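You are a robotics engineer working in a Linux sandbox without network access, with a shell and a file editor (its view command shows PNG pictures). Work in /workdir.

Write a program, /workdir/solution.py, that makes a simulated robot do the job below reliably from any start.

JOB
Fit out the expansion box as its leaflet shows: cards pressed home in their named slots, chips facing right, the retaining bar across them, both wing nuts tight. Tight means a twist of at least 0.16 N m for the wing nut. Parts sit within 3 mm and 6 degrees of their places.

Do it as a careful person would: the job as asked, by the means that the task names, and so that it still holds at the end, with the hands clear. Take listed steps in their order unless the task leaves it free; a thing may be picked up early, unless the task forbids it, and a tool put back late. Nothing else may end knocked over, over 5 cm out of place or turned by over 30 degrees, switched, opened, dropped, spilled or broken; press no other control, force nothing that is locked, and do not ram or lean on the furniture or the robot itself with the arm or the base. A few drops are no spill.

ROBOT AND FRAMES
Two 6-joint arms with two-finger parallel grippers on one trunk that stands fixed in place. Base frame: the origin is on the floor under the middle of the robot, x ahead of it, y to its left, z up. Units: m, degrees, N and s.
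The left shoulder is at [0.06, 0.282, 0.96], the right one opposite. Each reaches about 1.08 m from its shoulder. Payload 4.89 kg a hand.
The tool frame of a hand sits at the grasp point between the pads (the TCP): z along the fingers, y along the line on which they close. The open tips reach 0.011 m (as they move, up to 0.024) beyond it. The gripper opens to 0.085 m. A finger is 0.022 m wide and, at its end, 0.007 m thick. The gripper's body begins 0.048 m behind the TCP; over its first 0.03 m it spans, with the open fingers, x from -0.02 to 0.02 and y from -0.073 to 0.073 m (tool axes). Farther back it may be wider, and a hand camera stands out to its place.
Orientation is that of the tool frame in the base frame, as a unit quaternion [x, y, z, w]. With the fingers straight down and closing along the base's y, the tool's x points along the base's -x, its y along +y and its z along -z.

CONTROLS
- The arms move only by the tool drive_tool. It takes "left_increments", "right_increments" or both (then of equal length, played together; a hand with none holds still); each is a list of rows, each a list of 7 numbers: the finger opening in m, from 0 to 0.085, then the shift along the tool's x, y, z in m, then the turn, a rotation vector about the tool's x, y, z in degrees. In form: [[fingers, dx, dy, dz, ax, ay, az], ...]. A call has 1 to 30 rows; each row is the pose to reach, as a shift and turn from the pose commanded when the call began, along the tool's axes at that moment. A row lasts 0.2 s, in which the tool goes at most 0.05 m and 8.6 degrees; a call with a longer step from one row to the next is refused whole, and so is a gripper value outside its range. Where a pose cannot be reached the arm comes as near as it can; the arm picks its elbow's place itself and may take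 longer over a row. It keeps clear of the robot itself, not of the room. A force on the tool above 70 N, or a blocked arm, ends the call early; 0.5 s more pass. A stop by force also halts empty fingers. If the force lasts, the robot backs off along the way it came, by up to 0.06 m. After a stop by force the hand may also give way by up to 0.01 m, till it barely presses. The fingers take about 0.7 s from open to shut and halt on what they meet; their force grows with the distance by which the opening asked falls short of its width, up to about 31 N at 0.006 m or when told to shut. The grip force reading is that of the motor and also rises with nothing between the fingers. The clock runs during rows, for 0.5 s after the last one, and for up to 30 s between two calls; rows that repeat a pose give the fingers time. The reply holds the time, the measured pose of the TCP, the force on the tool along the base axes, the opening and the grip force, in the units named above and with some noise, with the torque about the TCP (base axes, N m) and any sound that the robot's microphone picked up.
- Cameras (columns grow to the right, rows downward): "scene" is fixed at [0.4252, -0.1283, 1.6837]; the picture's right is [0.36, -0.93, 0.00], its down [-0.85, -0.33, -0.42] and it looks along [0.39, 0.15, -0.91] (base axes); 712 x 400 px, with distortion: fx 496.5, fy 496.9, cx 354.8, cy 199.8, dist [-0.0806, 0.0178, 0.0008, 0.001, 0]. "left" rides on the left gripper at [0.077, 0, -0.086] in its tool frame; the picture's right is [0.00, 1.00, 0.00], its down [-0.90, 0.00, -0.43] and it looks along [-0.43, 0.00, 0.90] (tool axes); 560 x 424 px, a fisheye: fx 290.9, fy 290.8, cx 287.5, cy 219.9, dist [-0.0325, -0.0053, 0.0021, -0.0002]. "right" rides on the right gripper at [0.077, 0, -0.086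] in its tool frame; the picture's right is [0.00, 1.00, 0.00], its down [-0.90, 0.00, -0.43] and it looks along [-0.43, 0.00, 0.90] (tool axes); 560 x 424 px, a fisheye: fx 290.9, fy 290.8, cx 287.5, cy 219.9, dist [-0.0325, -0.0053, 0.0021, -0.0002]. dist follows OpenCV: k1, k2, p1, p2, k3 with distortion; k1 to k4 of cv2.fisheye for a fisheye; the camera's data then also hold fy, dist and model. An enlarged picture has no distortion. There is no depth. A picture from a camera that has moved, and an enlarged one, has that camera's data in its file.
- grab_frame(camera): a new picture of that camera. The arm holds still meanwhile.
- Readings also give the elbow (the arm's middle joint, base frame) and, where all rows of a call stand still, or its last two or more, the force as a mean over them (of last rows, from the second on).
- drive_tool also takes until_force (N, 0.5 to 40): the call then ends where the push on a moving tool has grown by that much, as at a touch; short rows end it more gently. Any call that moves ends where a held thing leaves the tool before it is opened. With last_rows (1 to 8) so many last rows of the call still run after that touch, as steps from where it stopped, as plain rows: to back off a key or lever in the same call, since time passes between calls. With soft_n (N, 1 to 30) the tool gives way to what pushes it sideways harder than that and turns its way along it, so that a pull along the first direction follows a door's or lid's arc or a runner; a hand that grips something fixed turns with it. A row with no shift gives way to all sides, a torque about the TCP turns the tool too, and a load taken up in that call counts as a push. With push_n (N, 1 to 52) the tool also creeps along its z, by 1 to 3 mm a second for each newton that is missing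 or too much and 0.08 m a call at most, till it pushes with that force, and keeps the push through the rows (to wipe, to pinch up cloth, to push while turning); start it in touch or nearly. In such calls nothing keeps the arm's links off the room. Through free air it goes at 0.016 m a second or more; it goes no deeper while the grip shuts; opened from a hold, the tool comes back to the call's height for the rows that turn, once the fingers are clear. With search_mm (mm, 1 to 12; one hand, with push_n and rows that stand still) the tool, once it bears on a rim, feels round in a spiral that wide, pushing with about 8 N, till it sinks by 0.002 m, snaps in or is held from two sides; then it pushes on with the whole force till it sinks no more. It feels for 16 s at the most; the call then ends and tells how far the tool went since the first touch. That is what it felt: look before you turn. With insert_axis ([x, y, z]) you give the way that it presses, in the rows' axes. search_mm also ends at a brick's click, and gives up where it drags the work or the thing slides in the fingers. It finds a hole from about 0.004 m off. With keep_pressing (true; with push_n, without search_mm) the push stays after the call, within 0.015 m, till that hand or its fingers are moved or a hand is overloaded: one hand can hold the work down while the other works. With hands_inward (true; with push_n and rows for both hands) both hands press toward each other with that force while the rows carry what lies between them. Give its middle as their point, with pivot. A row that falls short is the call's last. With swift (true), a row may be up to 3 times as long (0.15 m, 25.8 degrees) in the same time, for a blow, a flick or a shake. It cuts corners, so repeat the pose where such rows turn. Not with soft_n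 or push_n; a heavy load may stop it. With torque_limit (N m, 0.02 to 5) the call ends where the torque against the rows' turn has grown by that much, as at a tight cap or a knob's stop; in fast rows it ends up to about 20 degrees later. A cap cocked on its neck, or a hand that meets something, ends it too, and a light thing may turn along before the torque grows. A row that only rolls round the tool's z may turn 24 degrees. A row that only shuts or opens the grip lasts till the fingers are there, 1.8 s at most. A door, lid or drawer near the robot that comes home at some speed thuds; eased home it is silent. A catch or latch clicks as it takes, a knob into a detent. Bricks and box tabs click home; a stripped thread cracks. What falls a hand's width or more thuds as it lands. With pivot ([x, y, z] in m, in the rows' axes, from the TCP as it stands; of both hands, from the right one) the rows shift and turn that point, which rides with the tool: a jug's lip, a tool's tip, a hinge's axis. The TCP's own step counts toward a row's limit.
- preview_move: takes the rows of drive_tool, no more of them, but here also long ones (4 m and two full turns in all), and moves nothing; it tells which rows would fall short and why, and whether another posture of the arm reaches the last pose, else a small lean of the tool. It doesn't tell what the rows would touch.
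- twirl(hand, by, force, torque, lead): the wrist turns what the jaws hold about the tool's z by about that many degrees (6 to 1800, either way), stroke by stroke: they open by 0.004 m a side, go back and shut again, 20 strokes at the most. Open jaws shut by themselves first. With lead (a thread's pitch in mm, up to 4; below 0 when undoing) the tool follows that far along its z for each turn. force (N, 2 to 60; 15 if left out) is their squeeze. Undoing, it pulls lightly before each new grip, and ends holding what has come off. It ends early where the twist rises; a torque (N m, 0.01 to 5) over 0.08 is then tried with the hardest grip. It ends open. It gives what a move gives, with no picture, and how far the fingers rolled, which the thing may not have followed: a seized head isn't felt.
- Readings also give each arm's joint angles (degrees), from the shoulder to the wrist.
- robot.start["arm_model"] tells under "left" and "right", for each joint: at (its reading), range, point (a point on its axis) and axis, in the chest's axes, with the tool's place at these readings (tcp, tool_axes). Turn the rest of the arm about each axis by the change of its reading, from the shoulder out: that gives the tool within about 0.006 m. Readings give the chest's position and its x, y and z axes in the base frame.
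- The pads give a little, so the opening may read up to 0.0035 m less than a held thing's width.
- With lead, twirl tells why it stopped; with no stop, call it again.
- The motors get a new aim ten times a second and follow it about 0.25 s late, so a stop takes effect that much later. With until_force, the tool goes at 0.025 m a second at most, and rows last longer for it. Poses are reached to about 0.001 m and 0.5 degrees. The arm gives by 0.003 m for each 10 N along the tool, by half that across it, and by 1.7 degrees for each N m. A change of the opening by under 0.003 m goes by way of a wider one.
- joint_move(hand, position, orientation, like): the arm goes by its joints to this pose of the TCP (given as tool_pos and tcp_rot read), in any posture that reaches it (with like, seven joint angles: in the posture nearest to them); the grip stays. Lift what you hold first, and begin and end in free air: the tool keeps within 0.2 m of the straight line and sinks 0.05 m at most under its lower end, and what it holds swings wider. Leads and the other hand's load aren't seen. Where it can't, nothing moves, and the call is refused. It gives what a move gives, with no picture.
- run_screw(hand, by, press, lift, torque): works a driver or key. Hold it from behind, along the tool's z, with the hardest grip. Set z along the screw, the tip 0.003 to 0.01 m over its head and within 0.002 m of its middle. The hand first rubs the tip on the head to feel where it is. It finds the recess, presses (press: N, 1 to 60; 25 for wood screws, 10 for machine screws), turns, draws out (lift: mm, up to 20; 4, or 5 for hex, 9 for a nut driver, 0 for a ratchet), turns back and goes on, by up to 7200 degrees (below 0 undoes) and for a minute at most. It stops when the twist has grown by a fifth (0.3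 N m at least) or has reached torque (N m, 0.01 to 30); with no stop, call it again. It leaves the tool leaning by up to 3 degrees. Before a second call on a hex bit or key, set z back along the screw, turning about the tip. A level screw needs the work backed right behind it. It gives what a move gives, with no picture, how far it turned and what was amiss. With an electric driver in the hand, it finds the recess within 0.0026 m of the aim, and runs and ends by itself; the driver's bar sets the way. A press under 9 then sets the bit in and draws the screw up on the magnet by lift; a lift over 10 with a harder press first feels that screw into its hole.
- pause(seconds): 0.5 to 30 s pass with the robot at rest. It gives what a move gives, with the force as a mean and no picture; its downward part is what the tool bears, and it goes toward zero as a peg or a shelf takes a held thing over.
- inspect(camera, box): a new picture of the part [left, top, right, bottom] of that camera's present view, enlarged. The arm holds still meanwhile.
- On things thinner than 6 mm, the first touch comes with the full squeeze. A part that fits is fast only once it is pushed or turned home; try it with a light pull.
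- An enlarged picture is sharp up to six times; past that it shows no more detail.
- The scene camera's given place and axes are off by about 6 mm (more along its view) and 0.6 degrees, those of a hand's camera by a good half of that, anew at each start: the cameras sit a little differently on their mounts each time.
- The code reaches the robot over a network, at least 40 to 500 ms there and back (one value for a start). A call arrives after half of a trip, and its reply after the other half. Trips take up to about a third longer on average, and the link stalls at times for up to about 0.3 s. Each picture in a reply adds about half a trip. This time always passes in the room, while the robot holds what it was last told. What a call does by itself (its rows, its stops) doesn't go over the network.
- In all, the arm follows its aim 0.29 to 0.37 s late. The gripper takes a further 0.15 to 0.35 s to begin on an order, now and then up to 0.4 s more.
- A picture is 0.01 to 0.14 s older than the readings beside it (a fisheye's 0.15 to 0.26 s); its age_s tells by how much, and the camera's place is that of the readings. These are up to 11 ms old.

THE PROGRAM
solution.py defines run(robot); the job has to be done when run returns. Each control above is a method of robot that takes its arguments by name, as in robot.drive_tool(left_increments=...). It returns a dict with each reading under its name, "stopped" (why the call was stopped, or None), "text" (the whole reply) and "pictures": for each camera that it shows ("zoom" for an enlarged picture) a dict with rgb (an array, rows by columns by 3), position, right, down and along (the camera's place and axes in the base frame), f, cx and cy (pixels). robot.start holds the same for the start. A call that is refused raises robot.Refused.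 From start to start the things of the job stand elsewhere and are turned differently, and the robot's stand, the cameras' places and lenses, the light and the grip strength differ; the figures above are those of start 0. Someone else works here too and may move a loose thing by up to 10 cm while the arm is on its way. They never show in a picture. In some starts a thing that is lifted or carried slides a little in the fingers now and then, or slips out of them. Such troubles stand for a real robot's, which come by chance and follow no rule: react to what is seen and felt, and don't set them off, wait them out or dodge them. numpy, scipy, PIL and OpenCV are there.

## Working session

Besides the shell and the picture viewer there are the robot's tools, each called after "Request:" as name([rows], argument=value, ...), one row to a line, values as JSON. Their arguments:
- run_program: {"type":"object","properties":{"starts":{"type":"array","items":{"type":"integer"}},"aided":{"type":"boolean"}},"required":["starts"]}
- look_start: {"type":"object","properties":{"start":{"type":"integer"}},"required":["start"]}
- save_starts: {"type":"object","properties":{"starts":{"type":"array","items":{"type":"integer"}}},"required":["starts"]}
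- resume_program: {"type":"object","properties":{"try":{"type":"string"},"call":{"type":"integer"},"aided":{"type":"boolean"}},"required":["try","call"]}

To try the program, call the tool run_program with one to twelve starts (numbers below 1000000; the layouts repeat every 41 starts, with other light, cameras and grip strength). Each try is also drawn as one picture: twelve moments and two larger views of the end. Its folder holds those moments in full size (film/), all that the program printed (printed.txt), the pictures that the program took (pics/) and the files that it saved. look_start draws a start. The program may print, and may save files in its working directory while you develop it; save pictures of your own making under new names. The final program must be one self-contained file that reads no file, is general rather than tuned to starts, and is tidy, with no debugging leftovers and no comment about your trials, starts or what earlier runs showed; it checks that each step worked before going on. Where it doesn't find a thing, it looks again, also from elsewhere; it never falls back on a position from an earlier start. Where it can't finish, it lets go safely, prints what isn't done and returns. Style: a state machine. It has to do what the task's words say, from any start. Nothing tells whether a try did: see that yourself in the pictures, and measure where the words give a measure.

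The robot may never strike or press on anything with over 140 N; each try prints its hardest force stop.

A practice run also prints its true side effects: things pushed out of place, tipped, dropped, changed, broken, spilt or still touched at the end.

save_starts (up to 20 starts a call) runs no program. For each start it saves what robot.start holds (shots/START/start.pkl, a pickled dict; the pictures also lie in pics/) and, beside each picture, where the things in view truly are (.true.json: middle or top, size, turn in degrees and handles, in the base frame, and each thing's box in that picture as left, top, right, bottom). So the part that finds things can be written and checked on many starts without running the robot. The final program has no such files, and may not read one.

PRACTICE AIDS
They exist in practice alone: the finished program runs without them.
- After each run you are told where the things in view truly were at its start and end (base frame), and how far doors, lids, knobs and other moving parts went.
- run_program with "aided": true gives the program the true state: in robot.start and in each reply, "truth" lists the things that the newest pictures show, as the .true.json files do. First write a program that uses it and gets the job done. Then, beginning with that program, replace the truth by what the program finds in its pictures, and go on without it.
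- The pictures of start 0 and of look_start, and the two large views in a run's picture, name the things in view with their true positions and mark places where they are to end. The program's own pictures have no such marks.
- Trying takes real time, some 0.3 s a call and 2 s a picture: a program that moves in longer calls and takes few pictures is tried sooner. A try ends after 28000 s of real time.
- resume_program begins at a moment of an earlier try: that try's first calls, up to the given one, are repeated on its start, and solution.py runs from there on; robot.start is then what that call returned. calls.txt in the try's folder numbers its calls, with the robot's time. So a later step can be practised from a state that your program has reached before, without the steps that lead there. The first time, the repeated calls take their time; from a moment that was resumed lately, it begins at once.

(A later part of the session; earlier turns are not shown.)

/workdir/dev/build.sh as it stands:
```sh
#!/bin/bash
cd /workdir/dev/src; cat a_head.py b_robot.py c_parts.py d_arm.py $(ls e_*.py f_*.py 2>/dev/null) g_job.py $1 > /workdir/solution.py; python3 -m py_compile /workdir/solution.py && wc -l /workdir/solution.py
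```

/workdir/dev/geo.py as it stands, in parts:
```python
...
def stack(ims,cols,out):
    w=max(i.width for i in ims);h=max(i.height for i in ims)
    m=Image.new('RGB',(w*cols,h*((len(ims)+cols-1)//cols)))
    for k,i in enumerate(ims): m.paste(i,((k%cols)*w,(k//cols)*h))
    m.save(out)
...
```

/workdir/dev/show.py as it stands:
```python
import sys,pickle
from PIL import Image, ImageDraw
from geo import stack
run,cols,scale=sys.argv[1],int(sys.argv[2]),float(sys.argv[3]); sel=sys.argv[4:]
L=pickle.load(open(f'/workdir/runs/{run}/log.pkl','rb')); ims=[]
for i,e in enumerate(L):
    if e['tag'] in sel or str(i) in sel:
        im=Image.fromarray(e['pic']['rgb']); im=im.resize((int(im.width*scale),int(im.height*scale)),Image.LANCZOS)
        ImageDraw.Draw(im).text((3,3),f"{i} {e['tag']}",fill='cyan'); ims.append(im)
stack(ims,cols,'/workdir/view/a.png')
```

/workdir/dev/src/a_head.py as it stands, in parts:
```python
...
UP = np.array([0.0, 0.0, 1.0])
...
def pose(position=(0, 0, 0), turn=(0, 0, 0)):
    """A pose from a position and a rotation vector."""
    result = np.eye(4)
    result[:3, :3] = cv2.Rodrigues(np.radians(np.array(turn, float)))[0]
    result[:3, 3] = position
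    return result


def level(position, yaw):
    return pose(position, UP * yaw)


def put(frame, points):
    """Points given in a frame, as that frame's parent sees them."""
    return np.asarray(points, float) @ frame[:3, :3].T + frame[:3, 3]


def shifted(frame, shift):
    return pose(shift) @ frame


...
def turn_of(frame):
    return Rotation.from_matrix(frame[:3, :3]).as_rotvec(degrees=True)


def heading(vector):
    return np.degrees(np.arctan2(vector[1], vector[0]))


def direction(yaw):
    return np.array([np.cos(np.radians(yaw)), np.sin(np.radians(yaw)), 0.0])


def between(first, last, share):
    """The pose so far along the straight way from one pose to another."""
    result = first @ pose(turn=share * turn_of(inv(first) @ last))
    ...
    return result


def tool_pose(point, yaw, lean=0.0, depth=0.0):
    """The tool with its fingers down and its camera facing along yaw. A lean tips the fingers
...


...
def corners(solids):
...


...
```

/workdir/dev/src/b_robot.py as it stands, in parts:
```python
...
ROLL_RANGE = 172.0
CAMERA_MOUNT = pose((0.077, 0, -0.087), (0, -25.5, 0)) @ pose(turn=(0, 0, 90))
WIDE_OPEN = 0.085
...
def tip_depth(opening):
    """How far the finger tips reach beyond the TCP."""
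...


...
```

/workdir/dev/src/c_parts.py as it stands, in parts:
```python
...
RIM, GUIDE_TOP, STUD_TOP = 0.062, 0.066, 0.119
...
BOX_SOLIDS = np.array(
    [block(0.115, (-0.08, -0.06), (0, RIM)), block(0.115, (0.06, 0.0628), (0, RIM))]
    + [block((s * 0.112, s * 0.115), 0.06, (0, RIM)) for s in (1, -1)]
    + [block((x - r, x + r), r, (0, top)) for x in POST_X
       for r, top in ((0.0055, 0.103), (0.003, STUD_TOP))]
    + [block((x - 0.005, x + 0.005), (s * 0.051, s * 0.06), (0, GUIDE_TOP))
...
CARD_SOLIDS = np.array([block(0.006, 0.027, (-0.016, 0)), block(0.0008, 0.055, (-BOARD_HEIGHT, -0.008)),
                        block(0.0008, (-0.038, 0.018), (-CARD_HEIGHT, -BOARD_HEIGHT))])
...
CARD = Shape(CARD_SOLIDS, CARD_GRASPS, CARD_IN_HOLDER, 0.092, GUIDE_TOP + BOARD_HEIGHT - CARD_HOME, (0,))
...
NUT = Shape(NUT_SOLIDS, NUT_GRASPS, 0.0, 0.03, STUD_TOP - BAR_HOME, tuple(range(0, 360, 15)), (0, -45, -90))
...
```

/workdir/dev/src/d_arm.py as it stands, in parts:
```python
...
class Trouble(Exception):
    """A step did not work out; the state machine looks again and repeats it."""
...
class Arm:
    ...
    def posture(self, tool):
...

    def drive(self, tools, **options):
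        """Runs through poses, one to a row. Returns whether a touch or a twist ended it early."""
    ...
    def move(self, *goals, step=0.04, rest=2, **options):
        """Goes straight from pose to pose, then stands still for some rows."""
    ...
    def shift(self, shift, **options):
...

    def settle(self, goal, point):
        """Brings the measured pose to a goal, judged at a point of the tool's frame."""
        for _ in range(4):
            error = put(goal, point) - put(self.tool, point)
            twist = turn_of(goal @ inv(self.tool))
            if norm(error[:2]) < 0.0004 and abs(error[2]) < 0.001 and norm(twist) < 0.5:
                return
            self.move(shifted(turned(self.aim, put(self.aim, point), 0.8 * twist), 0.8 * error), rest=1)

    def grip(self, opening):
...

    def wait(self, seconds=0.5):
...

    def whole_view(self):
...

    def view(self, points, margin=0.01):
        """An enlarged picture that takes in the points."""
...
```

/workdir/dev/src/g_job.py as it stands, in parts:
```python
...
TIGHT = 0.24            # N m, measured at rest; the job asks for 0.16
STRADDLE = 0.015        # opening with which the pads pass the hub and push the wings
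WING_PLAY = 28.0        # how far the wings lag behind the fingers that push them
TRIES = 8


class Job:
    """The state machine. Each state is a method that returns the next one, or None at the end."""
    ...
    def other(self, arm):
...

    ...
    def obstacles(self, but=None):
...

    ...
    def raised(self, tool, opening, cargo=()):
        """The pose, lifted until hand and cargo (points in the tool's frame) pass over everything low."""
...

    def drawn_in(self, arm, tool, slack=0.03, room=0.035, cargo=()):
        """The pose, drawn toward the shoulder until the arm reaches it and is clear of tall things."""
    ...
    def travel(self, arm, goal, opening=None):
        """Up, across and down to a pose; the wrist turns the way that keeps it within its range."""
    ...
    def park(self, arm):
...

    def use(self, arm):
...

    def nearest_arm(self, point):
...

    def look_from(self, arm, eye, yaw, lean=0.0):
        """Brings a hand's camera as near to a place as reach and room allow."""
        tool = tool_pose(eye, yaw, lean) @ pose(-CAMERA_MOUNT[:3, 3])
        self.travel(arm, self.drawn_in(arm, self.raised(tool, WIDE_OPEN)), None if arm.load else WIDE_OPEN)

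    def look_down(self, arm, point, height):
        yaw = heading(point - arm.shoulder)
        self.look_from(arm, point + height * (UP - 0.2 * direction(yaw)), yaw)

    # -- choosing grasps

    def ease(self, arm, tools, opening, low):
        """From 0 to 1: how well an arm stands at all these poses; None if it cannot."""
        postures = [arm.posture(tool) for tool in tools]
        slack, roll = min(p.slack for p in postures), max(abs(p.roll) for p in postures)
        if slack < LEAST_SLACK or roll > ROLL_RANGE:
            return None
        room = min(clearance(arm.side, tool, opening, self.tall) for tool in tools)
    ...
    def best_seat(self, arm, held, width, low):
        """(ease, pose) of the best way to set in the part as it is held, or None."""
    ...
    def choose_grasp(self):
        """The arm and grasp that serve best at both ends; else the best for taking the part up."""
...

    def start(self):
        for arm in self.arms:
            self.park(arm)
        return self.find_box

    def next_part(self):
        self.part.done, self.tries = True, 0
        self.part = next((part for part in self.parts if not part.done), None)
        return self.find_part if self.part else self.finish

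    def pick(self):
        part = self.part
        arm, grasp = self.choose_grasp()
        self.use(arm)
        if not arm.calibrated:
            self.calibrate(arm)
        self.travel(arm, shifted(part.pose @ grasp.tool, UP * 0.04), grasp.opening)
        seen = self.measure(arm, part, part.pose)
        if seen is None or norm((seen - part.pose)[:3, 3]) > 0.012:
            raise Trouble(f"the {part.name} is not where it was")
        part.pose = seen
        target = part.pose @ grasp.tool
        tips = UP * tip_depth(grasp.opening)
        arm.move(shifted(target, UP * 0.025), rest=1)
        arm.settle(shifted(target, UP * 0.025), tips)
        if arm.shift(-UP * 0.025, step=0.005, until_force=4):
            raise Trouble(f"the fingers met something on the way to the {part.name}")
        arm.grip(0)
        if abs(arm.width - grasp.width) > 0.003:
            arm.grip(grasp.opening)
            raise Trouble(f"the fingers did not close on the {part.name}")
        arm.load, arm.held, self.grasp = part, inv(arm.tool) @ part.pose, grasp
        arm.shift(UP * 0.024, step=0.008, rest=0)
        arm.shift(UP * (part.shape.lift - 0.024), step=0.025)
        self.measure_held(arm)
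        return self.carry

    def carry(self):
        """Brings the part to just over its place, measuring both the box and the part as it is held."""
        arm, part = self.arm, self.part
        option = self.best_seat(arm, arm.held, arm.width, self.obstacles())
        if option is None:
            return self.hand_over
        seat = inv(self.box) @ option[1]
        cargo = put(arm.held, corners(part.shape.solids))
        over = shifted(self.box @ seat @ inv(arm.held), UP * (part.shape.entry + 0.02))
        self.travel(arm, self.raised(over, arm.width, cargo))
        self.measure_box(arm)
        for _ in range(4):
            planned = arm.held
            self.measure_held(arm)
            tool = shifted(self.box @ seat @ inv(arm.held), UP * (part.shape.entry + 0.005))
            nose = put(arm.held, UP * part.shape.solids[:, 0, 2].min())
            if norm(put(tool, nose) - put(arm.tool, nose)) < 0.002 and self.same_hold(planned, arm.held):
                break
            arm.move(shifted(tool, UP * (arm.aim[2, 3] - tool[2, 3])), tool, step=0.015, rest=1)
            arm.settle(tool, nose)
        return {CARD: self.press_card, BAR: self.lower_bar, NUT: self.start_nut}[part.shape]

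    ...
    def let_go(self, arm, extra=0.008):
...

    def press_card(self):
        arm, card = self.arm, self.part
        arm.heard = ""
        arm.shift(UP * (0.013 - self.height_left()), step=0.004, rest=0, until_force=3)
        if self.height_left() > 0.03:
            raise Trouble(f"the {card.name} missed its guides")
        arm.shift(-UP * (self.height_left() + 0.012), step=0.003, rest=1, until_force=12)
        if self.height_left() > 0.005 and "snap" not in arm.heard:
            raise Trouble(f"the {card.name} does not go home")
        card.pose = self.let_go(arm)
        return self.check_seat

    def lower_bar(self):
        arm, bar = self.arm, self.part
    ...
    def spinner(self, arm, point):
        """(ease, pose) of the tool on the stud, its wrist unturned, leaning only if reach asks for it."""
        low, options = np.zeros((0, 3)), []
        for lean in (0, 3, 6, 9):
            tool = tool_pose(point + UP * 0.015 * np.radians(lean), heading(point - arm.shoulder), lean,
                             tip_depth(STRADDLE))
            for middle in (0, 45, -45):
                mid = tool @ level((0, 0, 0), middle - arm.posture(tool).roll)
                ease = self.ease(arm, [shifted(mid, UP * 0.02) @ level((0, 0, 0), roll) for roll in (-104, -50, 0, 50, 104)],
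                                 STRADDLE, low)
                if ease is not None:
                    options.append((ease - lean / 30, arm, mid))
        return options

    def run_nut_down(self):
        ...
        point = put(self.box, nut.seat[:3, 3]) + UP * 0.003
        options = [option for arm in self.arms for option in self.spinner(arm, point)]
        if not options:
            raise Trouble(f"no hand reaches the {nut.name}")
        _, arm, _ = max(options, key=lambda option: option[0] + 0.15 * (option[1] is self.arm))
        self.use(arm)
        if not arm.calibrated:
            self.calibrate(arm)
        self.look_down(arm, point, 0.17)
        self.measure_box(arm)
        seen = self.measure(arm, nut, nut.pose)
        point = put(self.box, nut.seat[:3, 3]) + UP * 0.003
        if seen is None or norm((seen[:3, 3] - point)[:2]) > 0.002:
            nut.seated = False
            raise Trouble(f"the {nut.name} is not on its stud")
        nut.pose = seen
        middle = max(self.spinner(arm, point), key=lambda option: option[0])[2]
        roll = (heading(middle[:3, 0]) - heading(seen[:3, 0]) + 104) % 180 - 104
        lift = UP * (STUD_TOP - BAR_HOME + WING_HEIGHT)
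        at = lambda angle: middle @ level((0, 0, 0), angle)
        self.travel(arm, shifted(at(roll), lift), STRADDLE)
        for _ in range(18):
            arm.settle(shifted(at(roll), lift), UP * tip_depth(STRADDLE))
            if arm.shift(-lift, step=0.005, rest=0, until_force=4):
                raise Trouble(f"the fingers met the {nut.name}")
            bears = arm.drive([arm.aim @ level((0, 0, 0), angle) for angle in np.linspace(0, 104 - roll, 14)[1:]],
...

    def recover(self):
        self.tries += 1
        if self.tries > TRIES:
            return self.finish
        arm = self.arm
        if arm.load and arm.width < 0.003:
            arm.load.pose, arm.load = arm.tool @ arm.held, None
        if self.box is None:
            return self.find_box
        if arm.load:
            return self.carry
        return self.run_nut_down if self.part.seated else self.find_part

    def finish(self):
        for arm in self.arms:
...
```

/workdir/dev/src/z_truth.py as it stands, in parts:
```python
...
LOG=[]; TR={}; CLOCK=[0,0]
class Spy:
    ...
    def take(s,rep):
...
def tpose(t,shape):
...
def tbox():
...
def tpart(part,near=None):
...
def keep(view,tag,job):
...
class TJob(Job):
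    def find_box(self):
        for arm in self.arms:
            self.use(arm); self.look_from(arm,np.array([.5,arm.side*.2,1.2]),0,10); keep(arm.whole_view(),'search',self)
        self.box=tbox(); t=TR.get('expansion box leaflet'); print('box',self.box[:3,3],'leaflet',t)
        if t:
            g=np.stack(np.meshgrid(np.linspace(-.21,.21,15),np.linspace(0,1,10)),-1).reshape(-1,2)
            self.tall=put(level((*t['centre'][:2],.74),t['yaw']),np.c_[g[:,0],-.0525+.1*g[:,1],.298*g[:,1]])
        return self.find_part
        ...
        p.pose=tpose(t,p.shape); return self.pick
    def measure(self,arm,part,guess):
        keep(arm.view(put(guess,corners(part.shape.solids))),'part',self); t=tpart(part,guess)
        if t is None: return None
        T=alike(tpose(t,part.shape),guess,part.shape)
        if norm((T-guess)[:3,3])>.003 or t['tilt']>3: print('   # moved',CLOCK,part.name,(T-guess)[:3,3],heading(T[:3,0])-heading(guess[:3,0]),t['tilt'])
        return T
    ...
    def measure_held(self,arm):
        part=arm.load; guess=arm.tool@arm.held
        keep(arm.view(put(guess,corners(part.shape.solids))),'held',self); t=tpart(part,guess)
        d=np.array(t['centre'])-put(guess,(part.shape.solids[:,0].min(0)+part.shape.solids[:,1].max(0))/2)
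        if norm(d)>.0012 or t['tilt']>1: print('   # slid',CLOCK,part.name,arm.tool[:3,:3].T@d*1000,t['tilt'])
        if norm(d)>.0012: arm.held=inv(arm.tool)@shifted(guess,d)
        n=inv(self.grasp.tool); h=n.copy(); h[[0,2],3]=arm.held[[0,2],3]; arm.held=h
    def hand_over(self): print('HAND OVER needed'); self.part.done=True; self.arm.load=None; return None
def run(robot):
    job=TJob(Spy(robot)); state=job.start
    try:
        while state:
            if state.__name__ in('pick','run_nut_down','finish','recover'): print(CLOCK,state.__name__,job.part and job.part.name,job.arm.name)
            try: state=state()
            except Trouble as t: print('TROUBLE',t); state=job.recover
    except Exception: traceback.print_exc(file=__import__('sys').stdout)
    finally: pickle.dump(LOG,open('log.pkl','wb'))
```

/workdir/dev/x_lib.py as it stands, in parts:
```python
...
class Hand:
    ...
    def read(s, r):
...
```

```bash
cd /workdir/dev && python3 - <<'E'
p='src/g_job.py'; s=open(p).read()

# look poses
a=s.index("    def look_from(self"); b=s.index("    # -- choosing grasps")
s=s[:a]+'''    def look_at(self, arm, point, away, turn=0.0, lean=0.0, aside=0.0):
        """Aims a hand's camera at a point from so far away, as nearly as reach and room allow."""
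        yaw = heading(point - arm.shoulder) + turn
        back = np.radians(lean + 18)
        eye = point + away * (np.cos(back) * UP - np.sin(back) * direction(yaw)) + aside * direction(yaw + 90)
        tool = tool_pose(eye, yaw, lean) @ pose(-CAMERA_MOUNT[:3, 3])
        self.travel(arm, self.drawn_in(arm, self.raised(tool, WIDE_OPEN)), None if arm.load else WIDE_OPEN)

'''+s[b:]

# pick / take
a=s.index("    def pick(self)"); b=s.index("    def carry(self)")
s=s[:a]+'''    def take(self, arm, grasp):
        """Closes in on the part, looks at it once more and grips it."""
        part = self.part
        self.travel(arm, shifted(part.pose @ grasp.tool, UP * 0.04), grasp.opening)
        seen = self.measure(arm, part, part.pose)
        if seen is None or norm((seen - part.pose)[:3, 3]) > 0.012:
            raise Trouble(f"the {part.name} is not where it was")
        part.pose = seen
        over = shifted(part.pose @ grasp.tool, UP * 0.025)
        arm.move(over, rest=1)
        arm.settle(over, UP * tip_depth(grasp.opening))
        if arm.shift(-UP * 0.025, step=0.005, until_force=4):
            raise Trouble(f"the fingers met something on the way to the {part.name}")
        arm.grip(0)
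        if abs(arm.width - grasp.width) > 0.003:
            arm.grip(grasp.opening)
            raise Trouble(f"the fingers did not close on the {part.name}")
        arm.load, arm.held, self.grasp = part, inv(arm.tool) @ part.pose, grasp

    def pick(self):
        arm, grasp = self.choose_grasp()
        self.use(arm)
        if not arm.calibrated:
            self.calibrate(arm)
        self.take(arm, grasp)
        arm.shift(UP * 0.024, step=0.008, rest=0)
        arm.shift(UP * (self.part.shape.lift - 0.024), step=0.025)
        self.measure_held(arm)
        return self.carry

    def hand_over(self):
        """The other hand takes the card by its side, so that this one can take a new grip."""
        arm, card = self.arm, self.part
        helper = self.other(arm)
        toward = -45 * helper.side
        places = [level(MEETING_POINT, toward + turn) for turn in (90, -90)]
        self.travel(arm, min((place @ inv(arm.held) for place in places), key=lambda t: abs(arm.posture(t).roll)))
        self.measure_held(arm)
        card.pose = arm.tool @ arm.held
        edge = -np.sign(card.pose[:3, 1] @ direction(toward))
        vice = card.pose @ tool_pose((0, 0.055 * edge, -0.05), -90 * edge, 90, 0.004)
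        self.travel(helper, vice @ pose((0, 0, -0.1)), 0.035)
        if helper.move(vice, step=0.005, until_force=4):
            raise Trouble(f"the {helper.name} hand met something on the way to the {card.name}")
        helper.grip(0)
        print("   # helper width", helper.width, helper.force, arm.force)
        helper.load, helper.held = card, inv(helper.tool) @ card.pose
        self.let_go(arm)
        return self.take_back

    def take_back(self):
        arm, card = self.arm, self.part
        helper, low = self.other(arm), self.obstacles()
        seats = [(self.best_seat(arm, inv(grasp.tool), grasp.width, low), grasp) for grasp in card.shape.grasps]
        options = [(seat[0] - grasp.cost, grasp) for seat, grasp in seats if seat]
        if not options:
            raise Trouble(f"the {arm.name} hand does not reach the slot of the {card.name}")
        self.take(arm, max(options, key=lambda option: option[0])[1])
        helper.load = None
        helper.grip(0.035)
        helper.move(helper.aim @ pose((0, 0, -0.1)), step=0.02, rest=0)
        self.park(helper)
        self.measure_held(arm)
        return self.carry

'''+s[b:]

s=s.replace("TRIES = 8\n","MEETING_POINT = np.array([0.58, 0.0, 1.12])     # where the hands pass a card\nTRIES = 8\n")
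s=s.replace("STRADDLE = 0.015        # opening with which the pads pass the hub and push the wings\n","STRADDLE = 0.015        # opening with which the pads clear the hub and push the wings\nAROUND = 0.044          # opening with which they pass round the wings\n")
s=s.replace("self.look_down(arm, point, 0.17)","self.look_at(arm, point, 0.18)")
a=s.index("        roll = (heading(middle[:3, 0])"); b=s.index("    def recover(self)")
s=s[:a]+'''        wings = heading(middle[:3, 0]) - heading(seen[:3, 0])
        roll = (wings + STROKE) % 180 - STROKE
        target = middle @ level((0, 0, 0), roll)
        self.travel(arm, shifted(target, UP * 0.03), AROUND)
        arm.settle(shifted(target, UP * 0.03), UP * tip_depth(STRADDLE))
        if arm.shift(-UP * 0.03, step=0.005, until_force=4):
            raise Trouble(f"the fingers met the {nut.name}")
        for _ in range(20):
            arm.grip(STRADDLE)
            if arm.width > STRADDLE + 0.004:
                raise Trouble(f"the fingers are askew on the {nut.name}")
            tight = arm.roll(STROKE - roll, torque_limit=0.12) and self.tighten(arm)
            arm.grip(AROUND)
            if tight:
                arm.shift(UP * 0.04)
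                return self.next_part
            reached = turn_of(inv(middle) @ arm.aim)[2]
            roll = (reached - WING_PLAY + STROKE + 2) % 180 - STROKE - 2
            arm.roll(roll - reached, middle @ level((0, 0, 0), roll))
            nut.pose = level(nut.pose[:3, 3], heading(arm.aim[:3, 0]))
        raise Trouble(f"the {nut.name} does not come tight")

    def twist(self, arm):
        """The twist that the fingers put on the nut, once it has come to rest."""
        readings = []
        for seconds in (1.5, 0.5, 0.5, 0.5, 0.5):
            arm.wait(seconds)
            readings.append(-arm.moment @ arm.tool[:3, 2])
        return np.mean(readings)

    def tighten(self, arm):
        """Turns on in small steps while the nut bears. Returns whether it is tight."""
        for attempt in range(12):
            twist = self.twist(arm)
            print("   # twist", round(twist, 3), round(arm.posture(arm.tool).roll, 1), arm.width, arm.force)
            if twist >= TIGHT:
                print(f"the {self.part.name} is tight at {twist:.2f} N m")
                return True
            step = np.clip((TIGHT - twist) * 80, 4, 12)
            if twist < 0.05 and attempt > 2 or arm.posture(arm.aim).roll + step > ROLL_RANGE:
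                break
            arm.drive([arm.aim @ level((0, 0, 0), step * share) for share in (0.25, 0.5, 0.75, 1)])
        return False

'''+s[b:]
s=s.replace("WING_PLAY = 28.0 ","STROKE = 104.0          # how far the wrist turns to each side of its middle\nWING_PLAY = 28.0 ")
s=s.replace("""                ease = self.ease(arm, [shifted(mid, UP * 0.02) @ level((0, 0, 0), roll) for roll in (-104, -50, 0, 50, 104)],
                                 STRADDLE, low)""","""                tools = [shifted(mid, UP * 0.02) @ level((0, 0, 0), roll) for roll in np.linspace(-STROKE, STROKE, 7)]
                ease = self.ease(arm, tools, AROUND, low)""")
s=s.replace("""        if arm.load:
            return self.carry
""","""        if arm.load:
            return self.carry
        if self.other(arm).load:
            return self.take_back
""")
open(p,'w').write(s)

p='src/d_arm.py'; s=open(p).read()
s=s.replace('''    def settle(self''','''    def roll(self, angle, goal=None, **options):
        """Turns about the tool's z, by any angle, and ends at a goal close to that if there is one."""
        angles = np.linspace(0, angle, int(abs(angle) / 18) + 2)[1:]
        tools = [self.aim @ level((0, 0, 0), part) for part in angles]
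        if goal is not None:
            tools += [between(tools[-1], goal, 0.5), goal]
        return self.drive(tools, **options)

    def settle(self''')
open(p,'w').write(s)

p='src/z_truth.py'; s=open(p).read()
a=s.index("    def find_box(self)"); b=s.index("    def measure(self")
s=s[:a]+'''    def start(self):
        self.hands=(self.arms[0].tool[:3,3]+self.arms[1].tool[:3,3])/2
        return Job.start(self)
    def find_box(self):
        target=min((.75*direction(h)+UP*.8 for h in (0,-45,45)),key=lambda p:norm(p-self.hands))
        arm=self.use(self.nearest_arm(target)); self.look_at(arm,target,.5,0,10); keep(arm.whole_view(),'search',self)
        c=tbox()[:3,3]
        for aside in (-.07,0,.07):
            self.look_at(arm,c+UP*.12+.1*direction(heading(c)),.55,0,30,aside); keep(arm.whole_view(),'tall',self)
        self.box=tbox(); t=TR.get('expansion box leaflet')
        if t:
            g=np.stack(np.meshgrid(np.linspace(-.21,.21,15),np.linspace(0,1,10)),-1).reshape(-1,2)
            self.tall=put(level((*t['centre'][:2],.74),t['yaw']),np.c_[g[:,0],-.0525+.1*g[:,1],.298*g[:,1]])
        else: print('NO LEAFLET')
        self.calibrate(arm)
        for t in (.3,-.3):
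            p=c+t*direction(heading(c)+90); arm=self.use(self.nearest_arm(p)); self.look_at(arm,p,.4); keep(arm.whole_view(),'area',self)
        return self.find_part
    def calibrate(self,arm):
        for away,turn,lean in ((.26,0,0),(.25,70,0),(.27,45,25),(.27,-45,25),(.25,-70,0),(.2,0,-12)):
            self.look_at(arm,put(self.box,(0,0,RIM)),away,turn,lean); keep(arm.view(put(self.box,corners(BOX_SOLIDS[:2]))),'cal',self)
        arm.calibrated=True
    def find_part(self):
        p=self.part
        for q in self.parts:
            if not q.seated and q.shape is not NUT and q.name in TR and q is not p: q.pose=tpose(TR[q.name],q.shape)
        guess=p.pose[:3,3] if p.pose is not None else np.array(tpart(p)['centre']) if tpart(p) else put(self.box,(0,0,0))+direction(heading(self.box[:3,3])+90)*.3
        guess=np.array([guess[0],guess[1],.76])
        arm=self.use(self.nearest_arm(guess))
        if self.tries or p.shape is NUT:
            self.look_at(arm,guess,.35); keep(arm.view([guess],.2),'find',self)
        t=tpart(p)
        if self.tries: print('  found',t)
        if t is None or t['tilt']>8:
            print('GIVE UP',t); c=np.array(t['centre']) if t else guess
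            self.look_at(arm,c,.25); keep(arm.view([c],.07),'lying',self); return self.next_part
        p.pose=tpose(t,p.shape)
        if not arm.calibrated: self.calibrate(arm)
        if p.shape is CARD:
            for side in (1,-1):
                self.look_at(arm,put(p.pose,(.055*side,0,0)),.2); keep(arm.view(put(p.pose,corners(CARD_SOLIDS))),'face',self)
        else:
            self.look_at(arm,p.pose[:3,3],.25); keep(arm.view(put(p.pose,corners(p.shape.solids)),.02),'near',self)
        return self.pick
    def run_nut_down(self):
        if not TURN: return self.next_part
        return Job.run_nut_down(self)
'''+s[b:]
s=s.replace("    def hand_over(self): print('HAND OVER needed'); self.part.done=True; self.arm.load=None; return None\n","")
s=s.replace("LOG=[];","TURN=True; LOG=[];").replace("in('pick','run_nut_down','finish','recover')","in('hand_over','finish')").replace("print('TROUBLE',t)","print('TROUBLE',CLOCK,t)")
s=s.replace("if norm(d)>.0012 or t['tilt']>1:","if norm(d)>.002 or t['tilt']>2:")
open(p,'w').write(s)
E
./build.sh z_truth.py
```

```text
975 /workdir/solution.py
```

Request:
run_program(starts=[1], aided=true)

```text
start 1: the program ran to its end; ended at 218 s after 137 calls; force stops 0; side effects: none; picture: runs/017_start1/film.png
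truly, at the start (base frame, m): expansion box middle [0.841, -0.022, 0.8], turned -85.0 degrees; retaining bar middle [0.84, 0.172, 0.759], turned -11.0 degrees; memory card middle [0.797, -0.327, 0.788], turned -93.0 degrees; video card middle [0.804, -0.217, 0.788], turned 87.0 degrees; sound card middle [0.795, -0.363, 0.788], turned -93.0 degrees; disk card middle [0.801, -0.255, 0.788], turned -93.0 degrees; printer card middle [0.799, -0.289, 0.788], turned 87.0 degrees; wing nut middle [0.765, 0.298, 0.748], turned 0.0 degrees; wing nut middle [0.962, 0.296, 0.748], turned -12.0 degrees; bar rest middle [0.84, 0.172, 0.747], turned -101.0 degrees; card holder middle [0.799, -0.29, 0.752], turned -93.0 degrees; microswitch middle [0.633, -0.69, 0.745], turned 70.0 degrees
truly, at the end (base frame, m): expansion box middle [0.841, -0.022, 0.8], turned -85.0 degrees; retaining bar middle [0.84, 0.172, 0.759], turned -11.0 degrees; memory card middle [0.838, 0.056, 0.805], turned -85.0 degrees; video card middle [0.804, -0.217, 0.788], turned 87.0 degrees; sound card middle [0.795, -0.363, 0.788], turned -93.0 degrees; disk card middle [0.801, -0.255, 0.788], turned -93.0 degrees; printer card middle [0.799, -0.289, 0.788], turned 87.0 degrees; wing nut middle [0.765, 0.298, 0.748], turned 0.0 degrees; wing nut middle [0.962, 0.296, 0.748], turned -12.0 degrees; folded club t-shirt middle [0.582, 0.588, 0.771], turned -89.0 degrees; folded club t-shirt middle [0.585, 0.592, 0.75], turned -91.0 degrees
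NO LEAFLET
TROUBLE [110.6, 63] the memory card missed its guides
TROUBLE [120.8, 71] the memory card missed its guides
TROUBLE [128.3, 77] the memory card missed its guides
TROUBLE [133.4, 81] the memory card slipped out of the right hand
   # [134.5, 82] stopped: stopped in row 1 (right hand): the held thing left the tool; the commanded pose is now the measured one
TROUBLE [134.5, 82] the right arm: stopped in row 1 (right hand): the held thing left the tool; the commanded pose is now the measured one
  found {'name': 'memory card', 'centre': [0.839, 0.049, 0.824], 'size': [0.012, 0.11, 0.086], 'yaw': -85.0, 'tilt': 7, 'foot_top_z': [0.774, 0.873]}
   # moved [152.7, 92] memory card [0. 0. 0.] 0.0 7
   # slid [167.8, 102] memory card [0.0046 0.0977 0.199 ] 7
   # slid [169.9, 105] memory card [-0.4663  0.0634 -0.4628] 7
   # slid [178.7, 111] memory card [ 0.1779  0.9164 -0.2233] 7
TROUBLE [181.1, 112] the memory card missed its guides
   # slid [183.3, 115] memory card [0.0627 0.2246 0.2838] 7
   # slid [192.0, 121] memory card [-0.7878  0.7454  0.0567] 7
TROUBLE [194.4, 122] the memory card missed its guides
   # slid [196.6, 125] memory card [ 0.1741 -0.2902 -0.1247] 7
   # slid [201.3, 128] memory card [-0.0285  0.7093 -0.306 ] 7
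TROUBLE [203.6, 129] the memory card missed its guides
   # slid [205.8, 132] memory card [-0.063   0.3047 -0.2017] 7
   # slid [209.0, 134] memory card [ 0.2342  0.532  -0.0284] 7
TROUBLE [211.4, 135] the memory card missed its guides
[211.4, 135] finish memory card left
not done: memory card, video card, sound card, disk card, printer card, retaining bar, left wing nut, right wing nut
```

```bash
cd /workdir/dev && python3 - <<'E'
import pickle,numpy as np
np.set_printoptions(precision=4,suppress=True,linewidth=170)
L=pickle.load(open('../runs/017_start1/log.pkl','rb'))
for i,e in enumerate(L):
    t=[t for t in e['truth'] if t['name']=='memory card']
    print(i,e['tag'],e['hand'],e['clock'],e['tool'][:3,3],np.degrees(np.arccos(-e['tool'][2,2])).round(1),e['width'],t and (t[0]['centre'],t[0]['yaw'],t[0]['tilt']))
E
python3 show.py 017_start1 4 0.57 0 1 2 3 4 5 6 7 8 9 10 11
```

```text
0 search left [12.1, 6] [0.6275 0.0745 1.1699] 10.2 0.0853 ([0.797, -0.327, 0.788], -93.0, 2)
1 tall left [14.8, 8] [0.6503 0.047  1.1915] 29.9 0.0853 ([0.797, -0.327, 0.788], -93.0, 2)
2 tall left [17.3, 10] [0.6816 0.1088 1.1913] 29.9 0.0853 ([0.797, -0.327, 0.788], -93.0, 2)
3 tall left [19.9, 12] [0.7135 0.1724 1.1914] 29.9 0.0853 ([0.797, -0.327, 0.788], -93.0, 2)
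4 cal left [23.6, 14] [0.8043 0.0042 0.9628] 0.3 0.0853 ([0.797, -0.327, 0.788], -93.0, 2)
5 cal left [27.5, 16] [0.8074 0.0024 0.9524] 0.1 0.0853 ([0.797, -0.327, 0.788], -93.0, 2)
6 cal left [31.0, 18] [ 0.7753 -0.0417  0.9532] 24.9 0.0853 ([0.797, -0.327, 0.788], -93.0, 2)
7 cal left [35.3, 20] [0.8279 0.0538 0.9528] 25.1 0.0853 ([0.797, -0.327, 0.788], -93.0, 2)
8 cal left [38.8, 22] [0.8071 0.0025 0.9529] 0.3 0.0853 ([0.797, -0.327, 0.788], -93.0, 2)
9 cal left [42.7, 24] [0.7695 0.0239 0.9   ] 12.2 0.0853 ([0.797, -0.327, 0.788], -93.0, 2)
10 area left [46.4, 26] [0.8107 0.2872 1.0332] 0.1 0.0853 ([0.797, -0.327, 0.788], -93.0, 2)
11 area right [53.6, 29] [ 0.795  -0.3271  1.0334] 0.1 0.0851 ([0.797, -0.327, 0.788], -93.0, 2)
12 cal right [57.3, 31] [ 0.8244 -0.0323  0.963 ] 0.3 0.0851 ([0.797, -0.327, 0.788], -93.0, 2)
13 cal right [61.2, 33] [ 0.8275 -0.032   0.9523] 0.1 0.0851 ([0.797, -0.327, 0.788], -93.0, 2)
14 cal right [64.7, 35] [ 0.825  -0.0948  0.9537] 25.0 0.0851 ([0.797, -0.327, 0.788], -93.0, 2)
15 cal right [69.0, 37] [0.7752 0.0031 0.9532] 25.0 0.0851 ([0.797, -0.327, 0.788], -93.0, 2)
16 cal right [72.5, 39] [ 0.827  -0.0316  0.9529] 0.2 0.0851 ([0.797, -0.327, 0.788], -93.0, 2)
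17 cal right [76.3, 41] [ 0.7885 -0.0515  0.9001] 11.9 0.0851 ([0.797, -0.327, 0.788], -93.0, 2)
18 face right [80.3, 43] [ 0.8091 -0.3814  0.9339] 0.3 0.0851 ([0.797, -0.327, 0.788], -93.0, 2)
19 face right [82.9, 45] [ 0.8145 -0.2695  0.934 ] 0.1 0.0851 ([0.797, -0.327, 0.788], -93.0, 2)
20 part right [85.8, 47] [ 0.7925 -0.327   0.8783] 14.8 0.0218 ([0.797, -0.327, 0.788], -93.0, 2)
21 held right [95.3, 53] [ 0.793  -0.3272  0.9311] 14.8 0.0121 ([0.797, -0.327, 0.88], -93.0, 0)
22 box right [99.5, 55] [0.8379 0.0506 0.9652] 15.0 0.0121 ([0.842, 0.051, 0.914], -85.0, 0)
23 held right [99.5, 56] [0.8379 0.0506 0.9652] 15.0 0.0121 ([0.842, 0.051, 0.914], -85.0, 0)
24 held right [108.3, 62] [0.8387 0.0503 0.8958] 15.4 0.0121 ([0.844, 0.051, 0.845], -85.0, 1)
25 box right [112.7, 65] [0.8395 0.0512 0.9657] 15.2 0.0121 ([0.844, 0.052, 0.915], -85.0, 0)
26 held right [112.7, 66] [0.8395 0.0512 0.9657] 15.2 0.0121 ([0.844, 0.052, 0.915], -85.0, 0)
27 held right [118.5, 70] [0.8392 0.0495 0.8957] 14.9 0.0121 ([0.843, 0.05, 0.845], -85.0, 1)
28 box right [122.8, 73] [0.8388 0.0501 0.9655] 14.9 0.0121 ([0.843, 0.05, 0.915], -85.0, 0)
29 held right [122.8, 74] [0.8388 0.0501 0.9655] 14.9 0.0121 ([0.843, 0.05, 0.915], -85.0, 0)
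30 held right [126.0, 76] [0.839  0.0501 0.8963] 14.9 0.0121 ([0.843, 0.05, 0.846], -85.0, 0)
31 box right [130.3, 79] [0.8393 0.0501 0.9655] 15.1 0.0121 ([0.844, 0.051, 0.914], -85.0, 0)
32 held right [130.3, 80] [0.8393 0.0501 0.9655] 15.1 0.0121 ([0.844, 0.051, 0.914], -85.0, 0)
33 find right [137.9, 85] [0.781  0.0139 1.0055] 0.3 0.085 ([0.839, 0.049, 0.824], -85.0, 7)
34 face right [140.2, 87] [ 0.8143 -0.0207  0.9694] 0.1 0.085 ([0.839, 0.049, 0.824], -85.0, 7)
35 face right [142.7, 89] [0.7665 0.0588 0.9687] 0.1 0.085 ([0.839, 0.049, 0.824], -85.0, 7)
36 part left [152.7, 92] [0.8381 0.0508 0.9138] 4.9 0.0222 ([0.839, 0.049, 0.824], -85.0, 7)
37 held left [167.8, 102] [0.8369 0.0493 0.9674] 5.2 0.0121 ([0.838, 0.049, 0.916], -85.0, 7)
38 box left [169.9, 104] [0.8424 0.0521 0.9647] 5.2 0.0121 ([0.844, 0.052, 0.914], -85.0, 7)
39 held left [169.9, 105] [0.8424 0.0521 0.9647] 5.2 0.0121 ([0.844, 0.052, 0.914], -85.0, 7)
40 held left [178.7, 111] [0.8422 0.0501 0.896 ] 5.0 0.0121 ([0.843, 0.051, 0.845], -85.0, 7)
41 box left [183.3, 114] [0.8424 0.0507 0.9655] 4.6 0.0121 ([0.843, 0.051, 0.914], -85.0, 7)
42 held left [183.3, 115] [0.8424 0.0507 0.9655] 4.6 0.0121 ([0.843, 0.051, 0.914], -85.0, 7)
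43 held left [192.0, 121] [0.8423 0.0504 0.8962] 4.9 0.0121 ([0.844, 0.051, 0.845], -85.0, 7)
44 box left [196.6, 124] [0.8423 0.0511 0.9651] 4.8 0.0121 ([0.843, 0.051, 0.914], -85.0, 7)
45 held left [196.6, 125] [0.8423 0.0511 0.9651] 4.8 0.0121 ([0.843, 0.051, 0.914], -85.0, 7)
46 held left [201.3, 128] [0.8422 0.0501 0.8959] 4.8 0.0121 ([0.843, 0.051, 0.845], -85.0, 7)
47 box left [205.8, 131] [0.8419 0.0509 0.965 ] 5.0 0.0121 ([0.843, 0.051, 0.914], -85.0, 7)
48 held left [205.8, 132] [0.8419 0.0509 0.965 ] 5.0 0.0121 ([0.843, 0.051, 0.914], -85.0, 7)
49 held left [209.0, 134] [0.8422 0.0507 0.8962] 5.0 0.0121 ([0.843, 0.051, 0.845], -85.0, 7)
```

View /workdir/view/a.png

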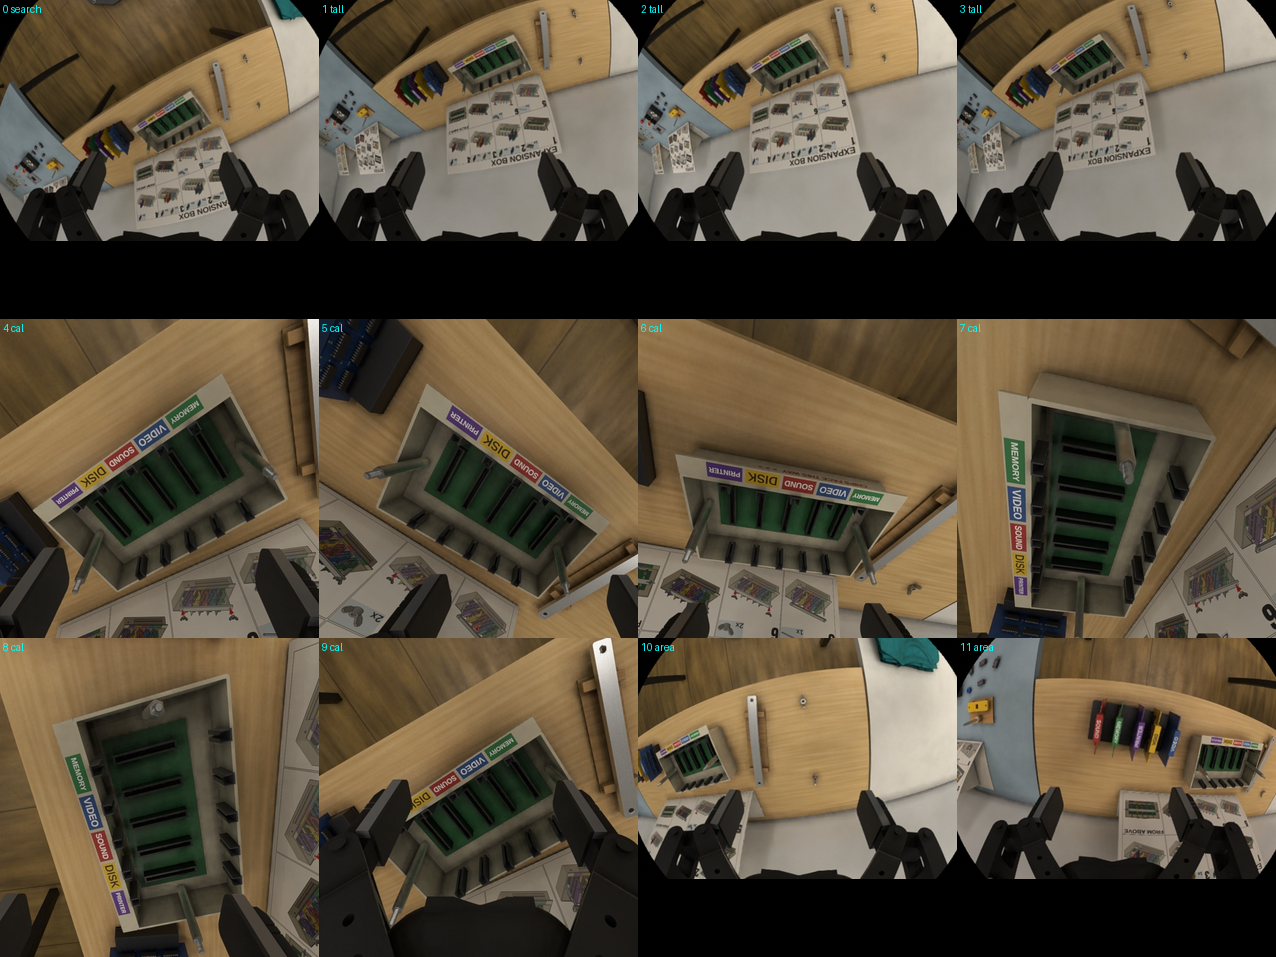

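```bash
cd /workdir/dev && python3 show.py 017_start1 3 0.76 18 20 21 22 24 34; sed -n 60,64p ../runs/017_start1/calls.txt
```

```text
60 107.0 s drive_tool
61 108.3 s drive_tool
62 108.7 s inspect
63 110.6 s drive_tool
64 112.7 s drive_tool
```

View /workdir/view/a.png

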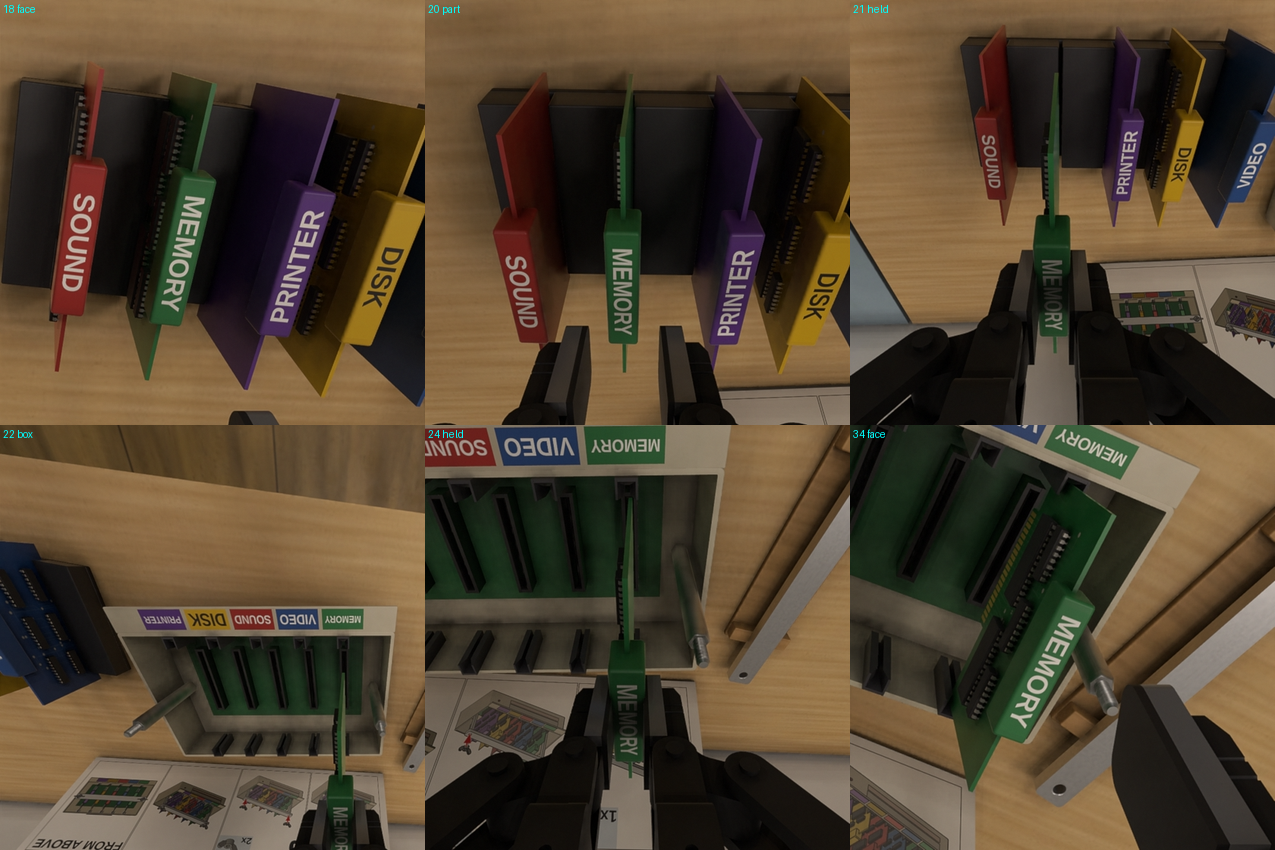

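```bash
cd /workdir/dev && python3 - <<'E'
p='src/z_truth.py'; s=open(p).read()
s=s.replace("""    def run_nut_down(self):
        if not""","""    def press_card(self):
        arm=self.arm; d=inv(self.box@self.part.seat)
        print('   start',(d@arm.tool@arm.held)[:3,3]*1000,turn_of(d@arm.tool@arm.held),self.box[:3,:3].T@arm.force)
        for k in range(14):
            arm.shift(-UP*.002,rest=2); t=TR[self.part.name]
            print('   ',((d@arm.tool@arm.held)[:3,3]*1000).round(1),turn_of(d@arm.tool@arm.held).round(1),(self.box[:3,:3].T@arm.force).round(1),(self.box[:3,:3].T@arm.moment).round(2))
            if norm(arm.force)>8: break
        print(arm.robot.pause(seconds=.5)['text'])
        r=arm.robot.drive_tool(**{arm.name+'_increments':[[0,0,0,.001,0,0,0]]*3}); print(r['text']); print(list(r))
        keep(arm.view(put(arm.tool@arm.held,corners(CARD_SOLIDS))),'held',self); print(TR[self.part.name])
        return None
    def run_nut_down(self):
        if not""")
open('src/z_tmp.py','w').write(s)
E
./build.sh z_tmp.py
```

```text
986 /workdir/solution.py
```

Request:
run_program(starts=[1], aided=true)

```text
start 1: the program ran to its end; ended at 131 s after 76 calls; force stops 0; side effects: xb memory is still touched; picture: runs/018_start1/film.png
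truly, at the start (base frame, m): expansion box middle [0.841, -0.022, 0.8], turned -85.0 degrees; retaining bar middle [0.84, 0.172, 0.759], turned -11.0 degrees; memory card middle [0.797, -0.327, 0.788], turned -93.0 degrees; video card middle [0.804, -0.217, 0.788], turned 87.0 degrees; sound card middle [0.795, -0.363, 0.788], turned -93.0 degrees; disk card middle [0.801, -0.255, 0.788], turned -93.0 degrees; printer card middle [0.799, -0.289, 0.788], turned 87.0 degrees; wing nut middle [0.765, 0.298, 0.748], turned 0.0 degrees; wing nut middle [0.962, 0.296, 0.748], turned -12.0 degrees; bar rest middle [0.84, 0.172, 0.747], turned -101.0 degrees; card holder middle [0.799, -0.29, 0.752], turned -93.0 degrees; microswitch middle [0.633, -0.69, 0.745], turned 70.0 degrees
truly, at the end (base frame, m): expansion box middle [0.841, -0.022, 0.8], turned -85.0 degrees; retaining bar middle [0.84, 0.172, 0.759], turned -11.0 degrees; memory card middle [0.843, 0.05, 0.817], turned -85.0 degrees; video card middle [0.804, -0.217, 0.788], turned 87.0 degrees; sound card middle [0.795, -0.363, 0.788], turned -93.0 degrees; disk card middle [0.801, -0.255, 0.788], turned -93.0 degrees; printer card middle [0.799, -0.289, 0.788], turned 87.0 degrees; wing nut middle [0.765, 0.298, 0.748], turned 0.0 degrees; wing nut middle [0.962, 0.296, 0.748], turned -12.0 degrees; bar rest middle [0.84, 0.172, 0.747], turned -101.0 degrees; expansion box leaflet middle [1.03, -0.089, 0.889], turned -89.0 degrees; card holder middle [0.799, -0.29, 0.752], turned -93.0 degrees; folded club t-shirt middle [0.582, 0.588, 0.771], turned -89.0 degrees; folded club t-shirt middle [0.585, 0.592, 0.75], turned -91.0 degrees
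 [ 0.1  0.1 20.7] [ 0.1  0.  -0. ] [-0.2  0.1 -0.3] [-0.03 -0.04  0.02]
    [ 0.3 -0.  18.4] [ 0.1  0.  -0. ] [ 0.1 -0.  -0.4] [-0.06 -0.   -0.01]
    [ 0.4 -0.  16.3] [ 0.1  0.  -0. ] [ 0.  -0.1 -0.2] [-0.02  0.02 -0.04]
time_s: 128.8
left_tool_pos: [0.4993, 0.4207, 1.1198]
left_tcp_rot: [0.001, 1.0, 0.002, 0.0]
left_contact_force: [-0.5, 1.2, -0.3]
left_mean force: [0.17, -0.18, -0.02]
left_moment: [-0.04, 0.02, -0.01]
left_grip_width: 0.0853
left_gripper_force: 0.0
left_joint angles: [-17.7, -9.9, 0.0, 102.4, 92.6, 90.2, -17.8]
left_elbow: [-0.0054, 0.3904, 1.3782]
right_tool_pos: [0.8386, 0.0497, 0.8681]
right_tcp_rot: [-0.043, 0.99, 0.006, 0.131]
right_contact_force: [0.0, 0.5, -0.9]
right_mean force: [0.01, 0.03, -0.66]
right_moment: [0.01, 0.01, 0.01]
right_grip_width: 0.0117
right_gripper_force: 44.7
right_joint angles: [23.9, 59.5, 0.0, 45.1, 118.9, 94.8, 18.3]
right_elbow: [0.3922, -0.2644, 1.1763]
chest position: [0.0001, 0.0, 0.96]
chest axes: [[1.0, 0.0, 0.0], [0.0, 1.0, 0.0], [0.0, 0.0, 1.0]]
time_s: 130.4
left_tool_pos: [0.4993, 0.4207, 1.1197]
left_tcp_rot: [0.001, 1.0, 0.002, 0.0]
left_contact_force: [0.2, 0.4, -0.5]
left_mean force: [-0.12, 0.14, -0.2]
left_moment: [0.0, -0.01, -0.01]
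left_grip_width: 0.0853
left_gripper_force: 0.0
left_joint angles: [-17.7, -9.9, 0.0, 102.4, 92.6, 90.2, -17.8]
left_elbow: [-0.0054, 0.3904, 1.3782]
right_tool_pos: [0.8383, 0.0497, 0.8673]
right_tcp_rot: [-0.043, 0.99, 0.006, 0.131]
right_contact_force: [-0.5, -0.9, -0.2]
right_mean force: [0.03, 0.18, -0.47]
right_moment: [0.01, -0.02, 0.01]
right_grip_width: 0.0117
right_gripper_force: 44.1
right_joint angles: [23.9, 59.5, 0.0, 45.2, 119.0, 94.8, 18.3]
right_elbow: [0.3922, -0.2644, 1.1763]
right joints allow a turn about the tool's z of: [150.0, -190.0]
chest position: [0.0001, 0.0, 0.96]
chest axes: [[1.0, 0.0, 0.0], [0.0, 1.0, 0.0], [0.0, 0.0, 1.0]]
['stopped', 'text', 'time_s', 'left_tool_pos', 'left_tcp_rot', 'left_contact_force', 'left_mean force', 'left_moment', 'left_grip_width', 'left_gripper_force', 'left_joint angles', 'left_elbow', 'right_tool_pos', 'right_tcp_rot', 'right_contact_force', 'right_mean force', 'right_moment', 'right_grip_width', 'right_gripper_force', 'right_joint angles', 'right_elbow', "right joints allow a turn about the tool's z of", 'chest position', 'chest axes', 'truth', 'pictures']
{'name': 'memory card', 'centre': [0.843, 0.05, 0.817], 'size': [0.012, 0.11, 0.086], 'yaw': -85.0, 'tilt': 0, 'foot_top_z': [0.773, 0.86]}
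```

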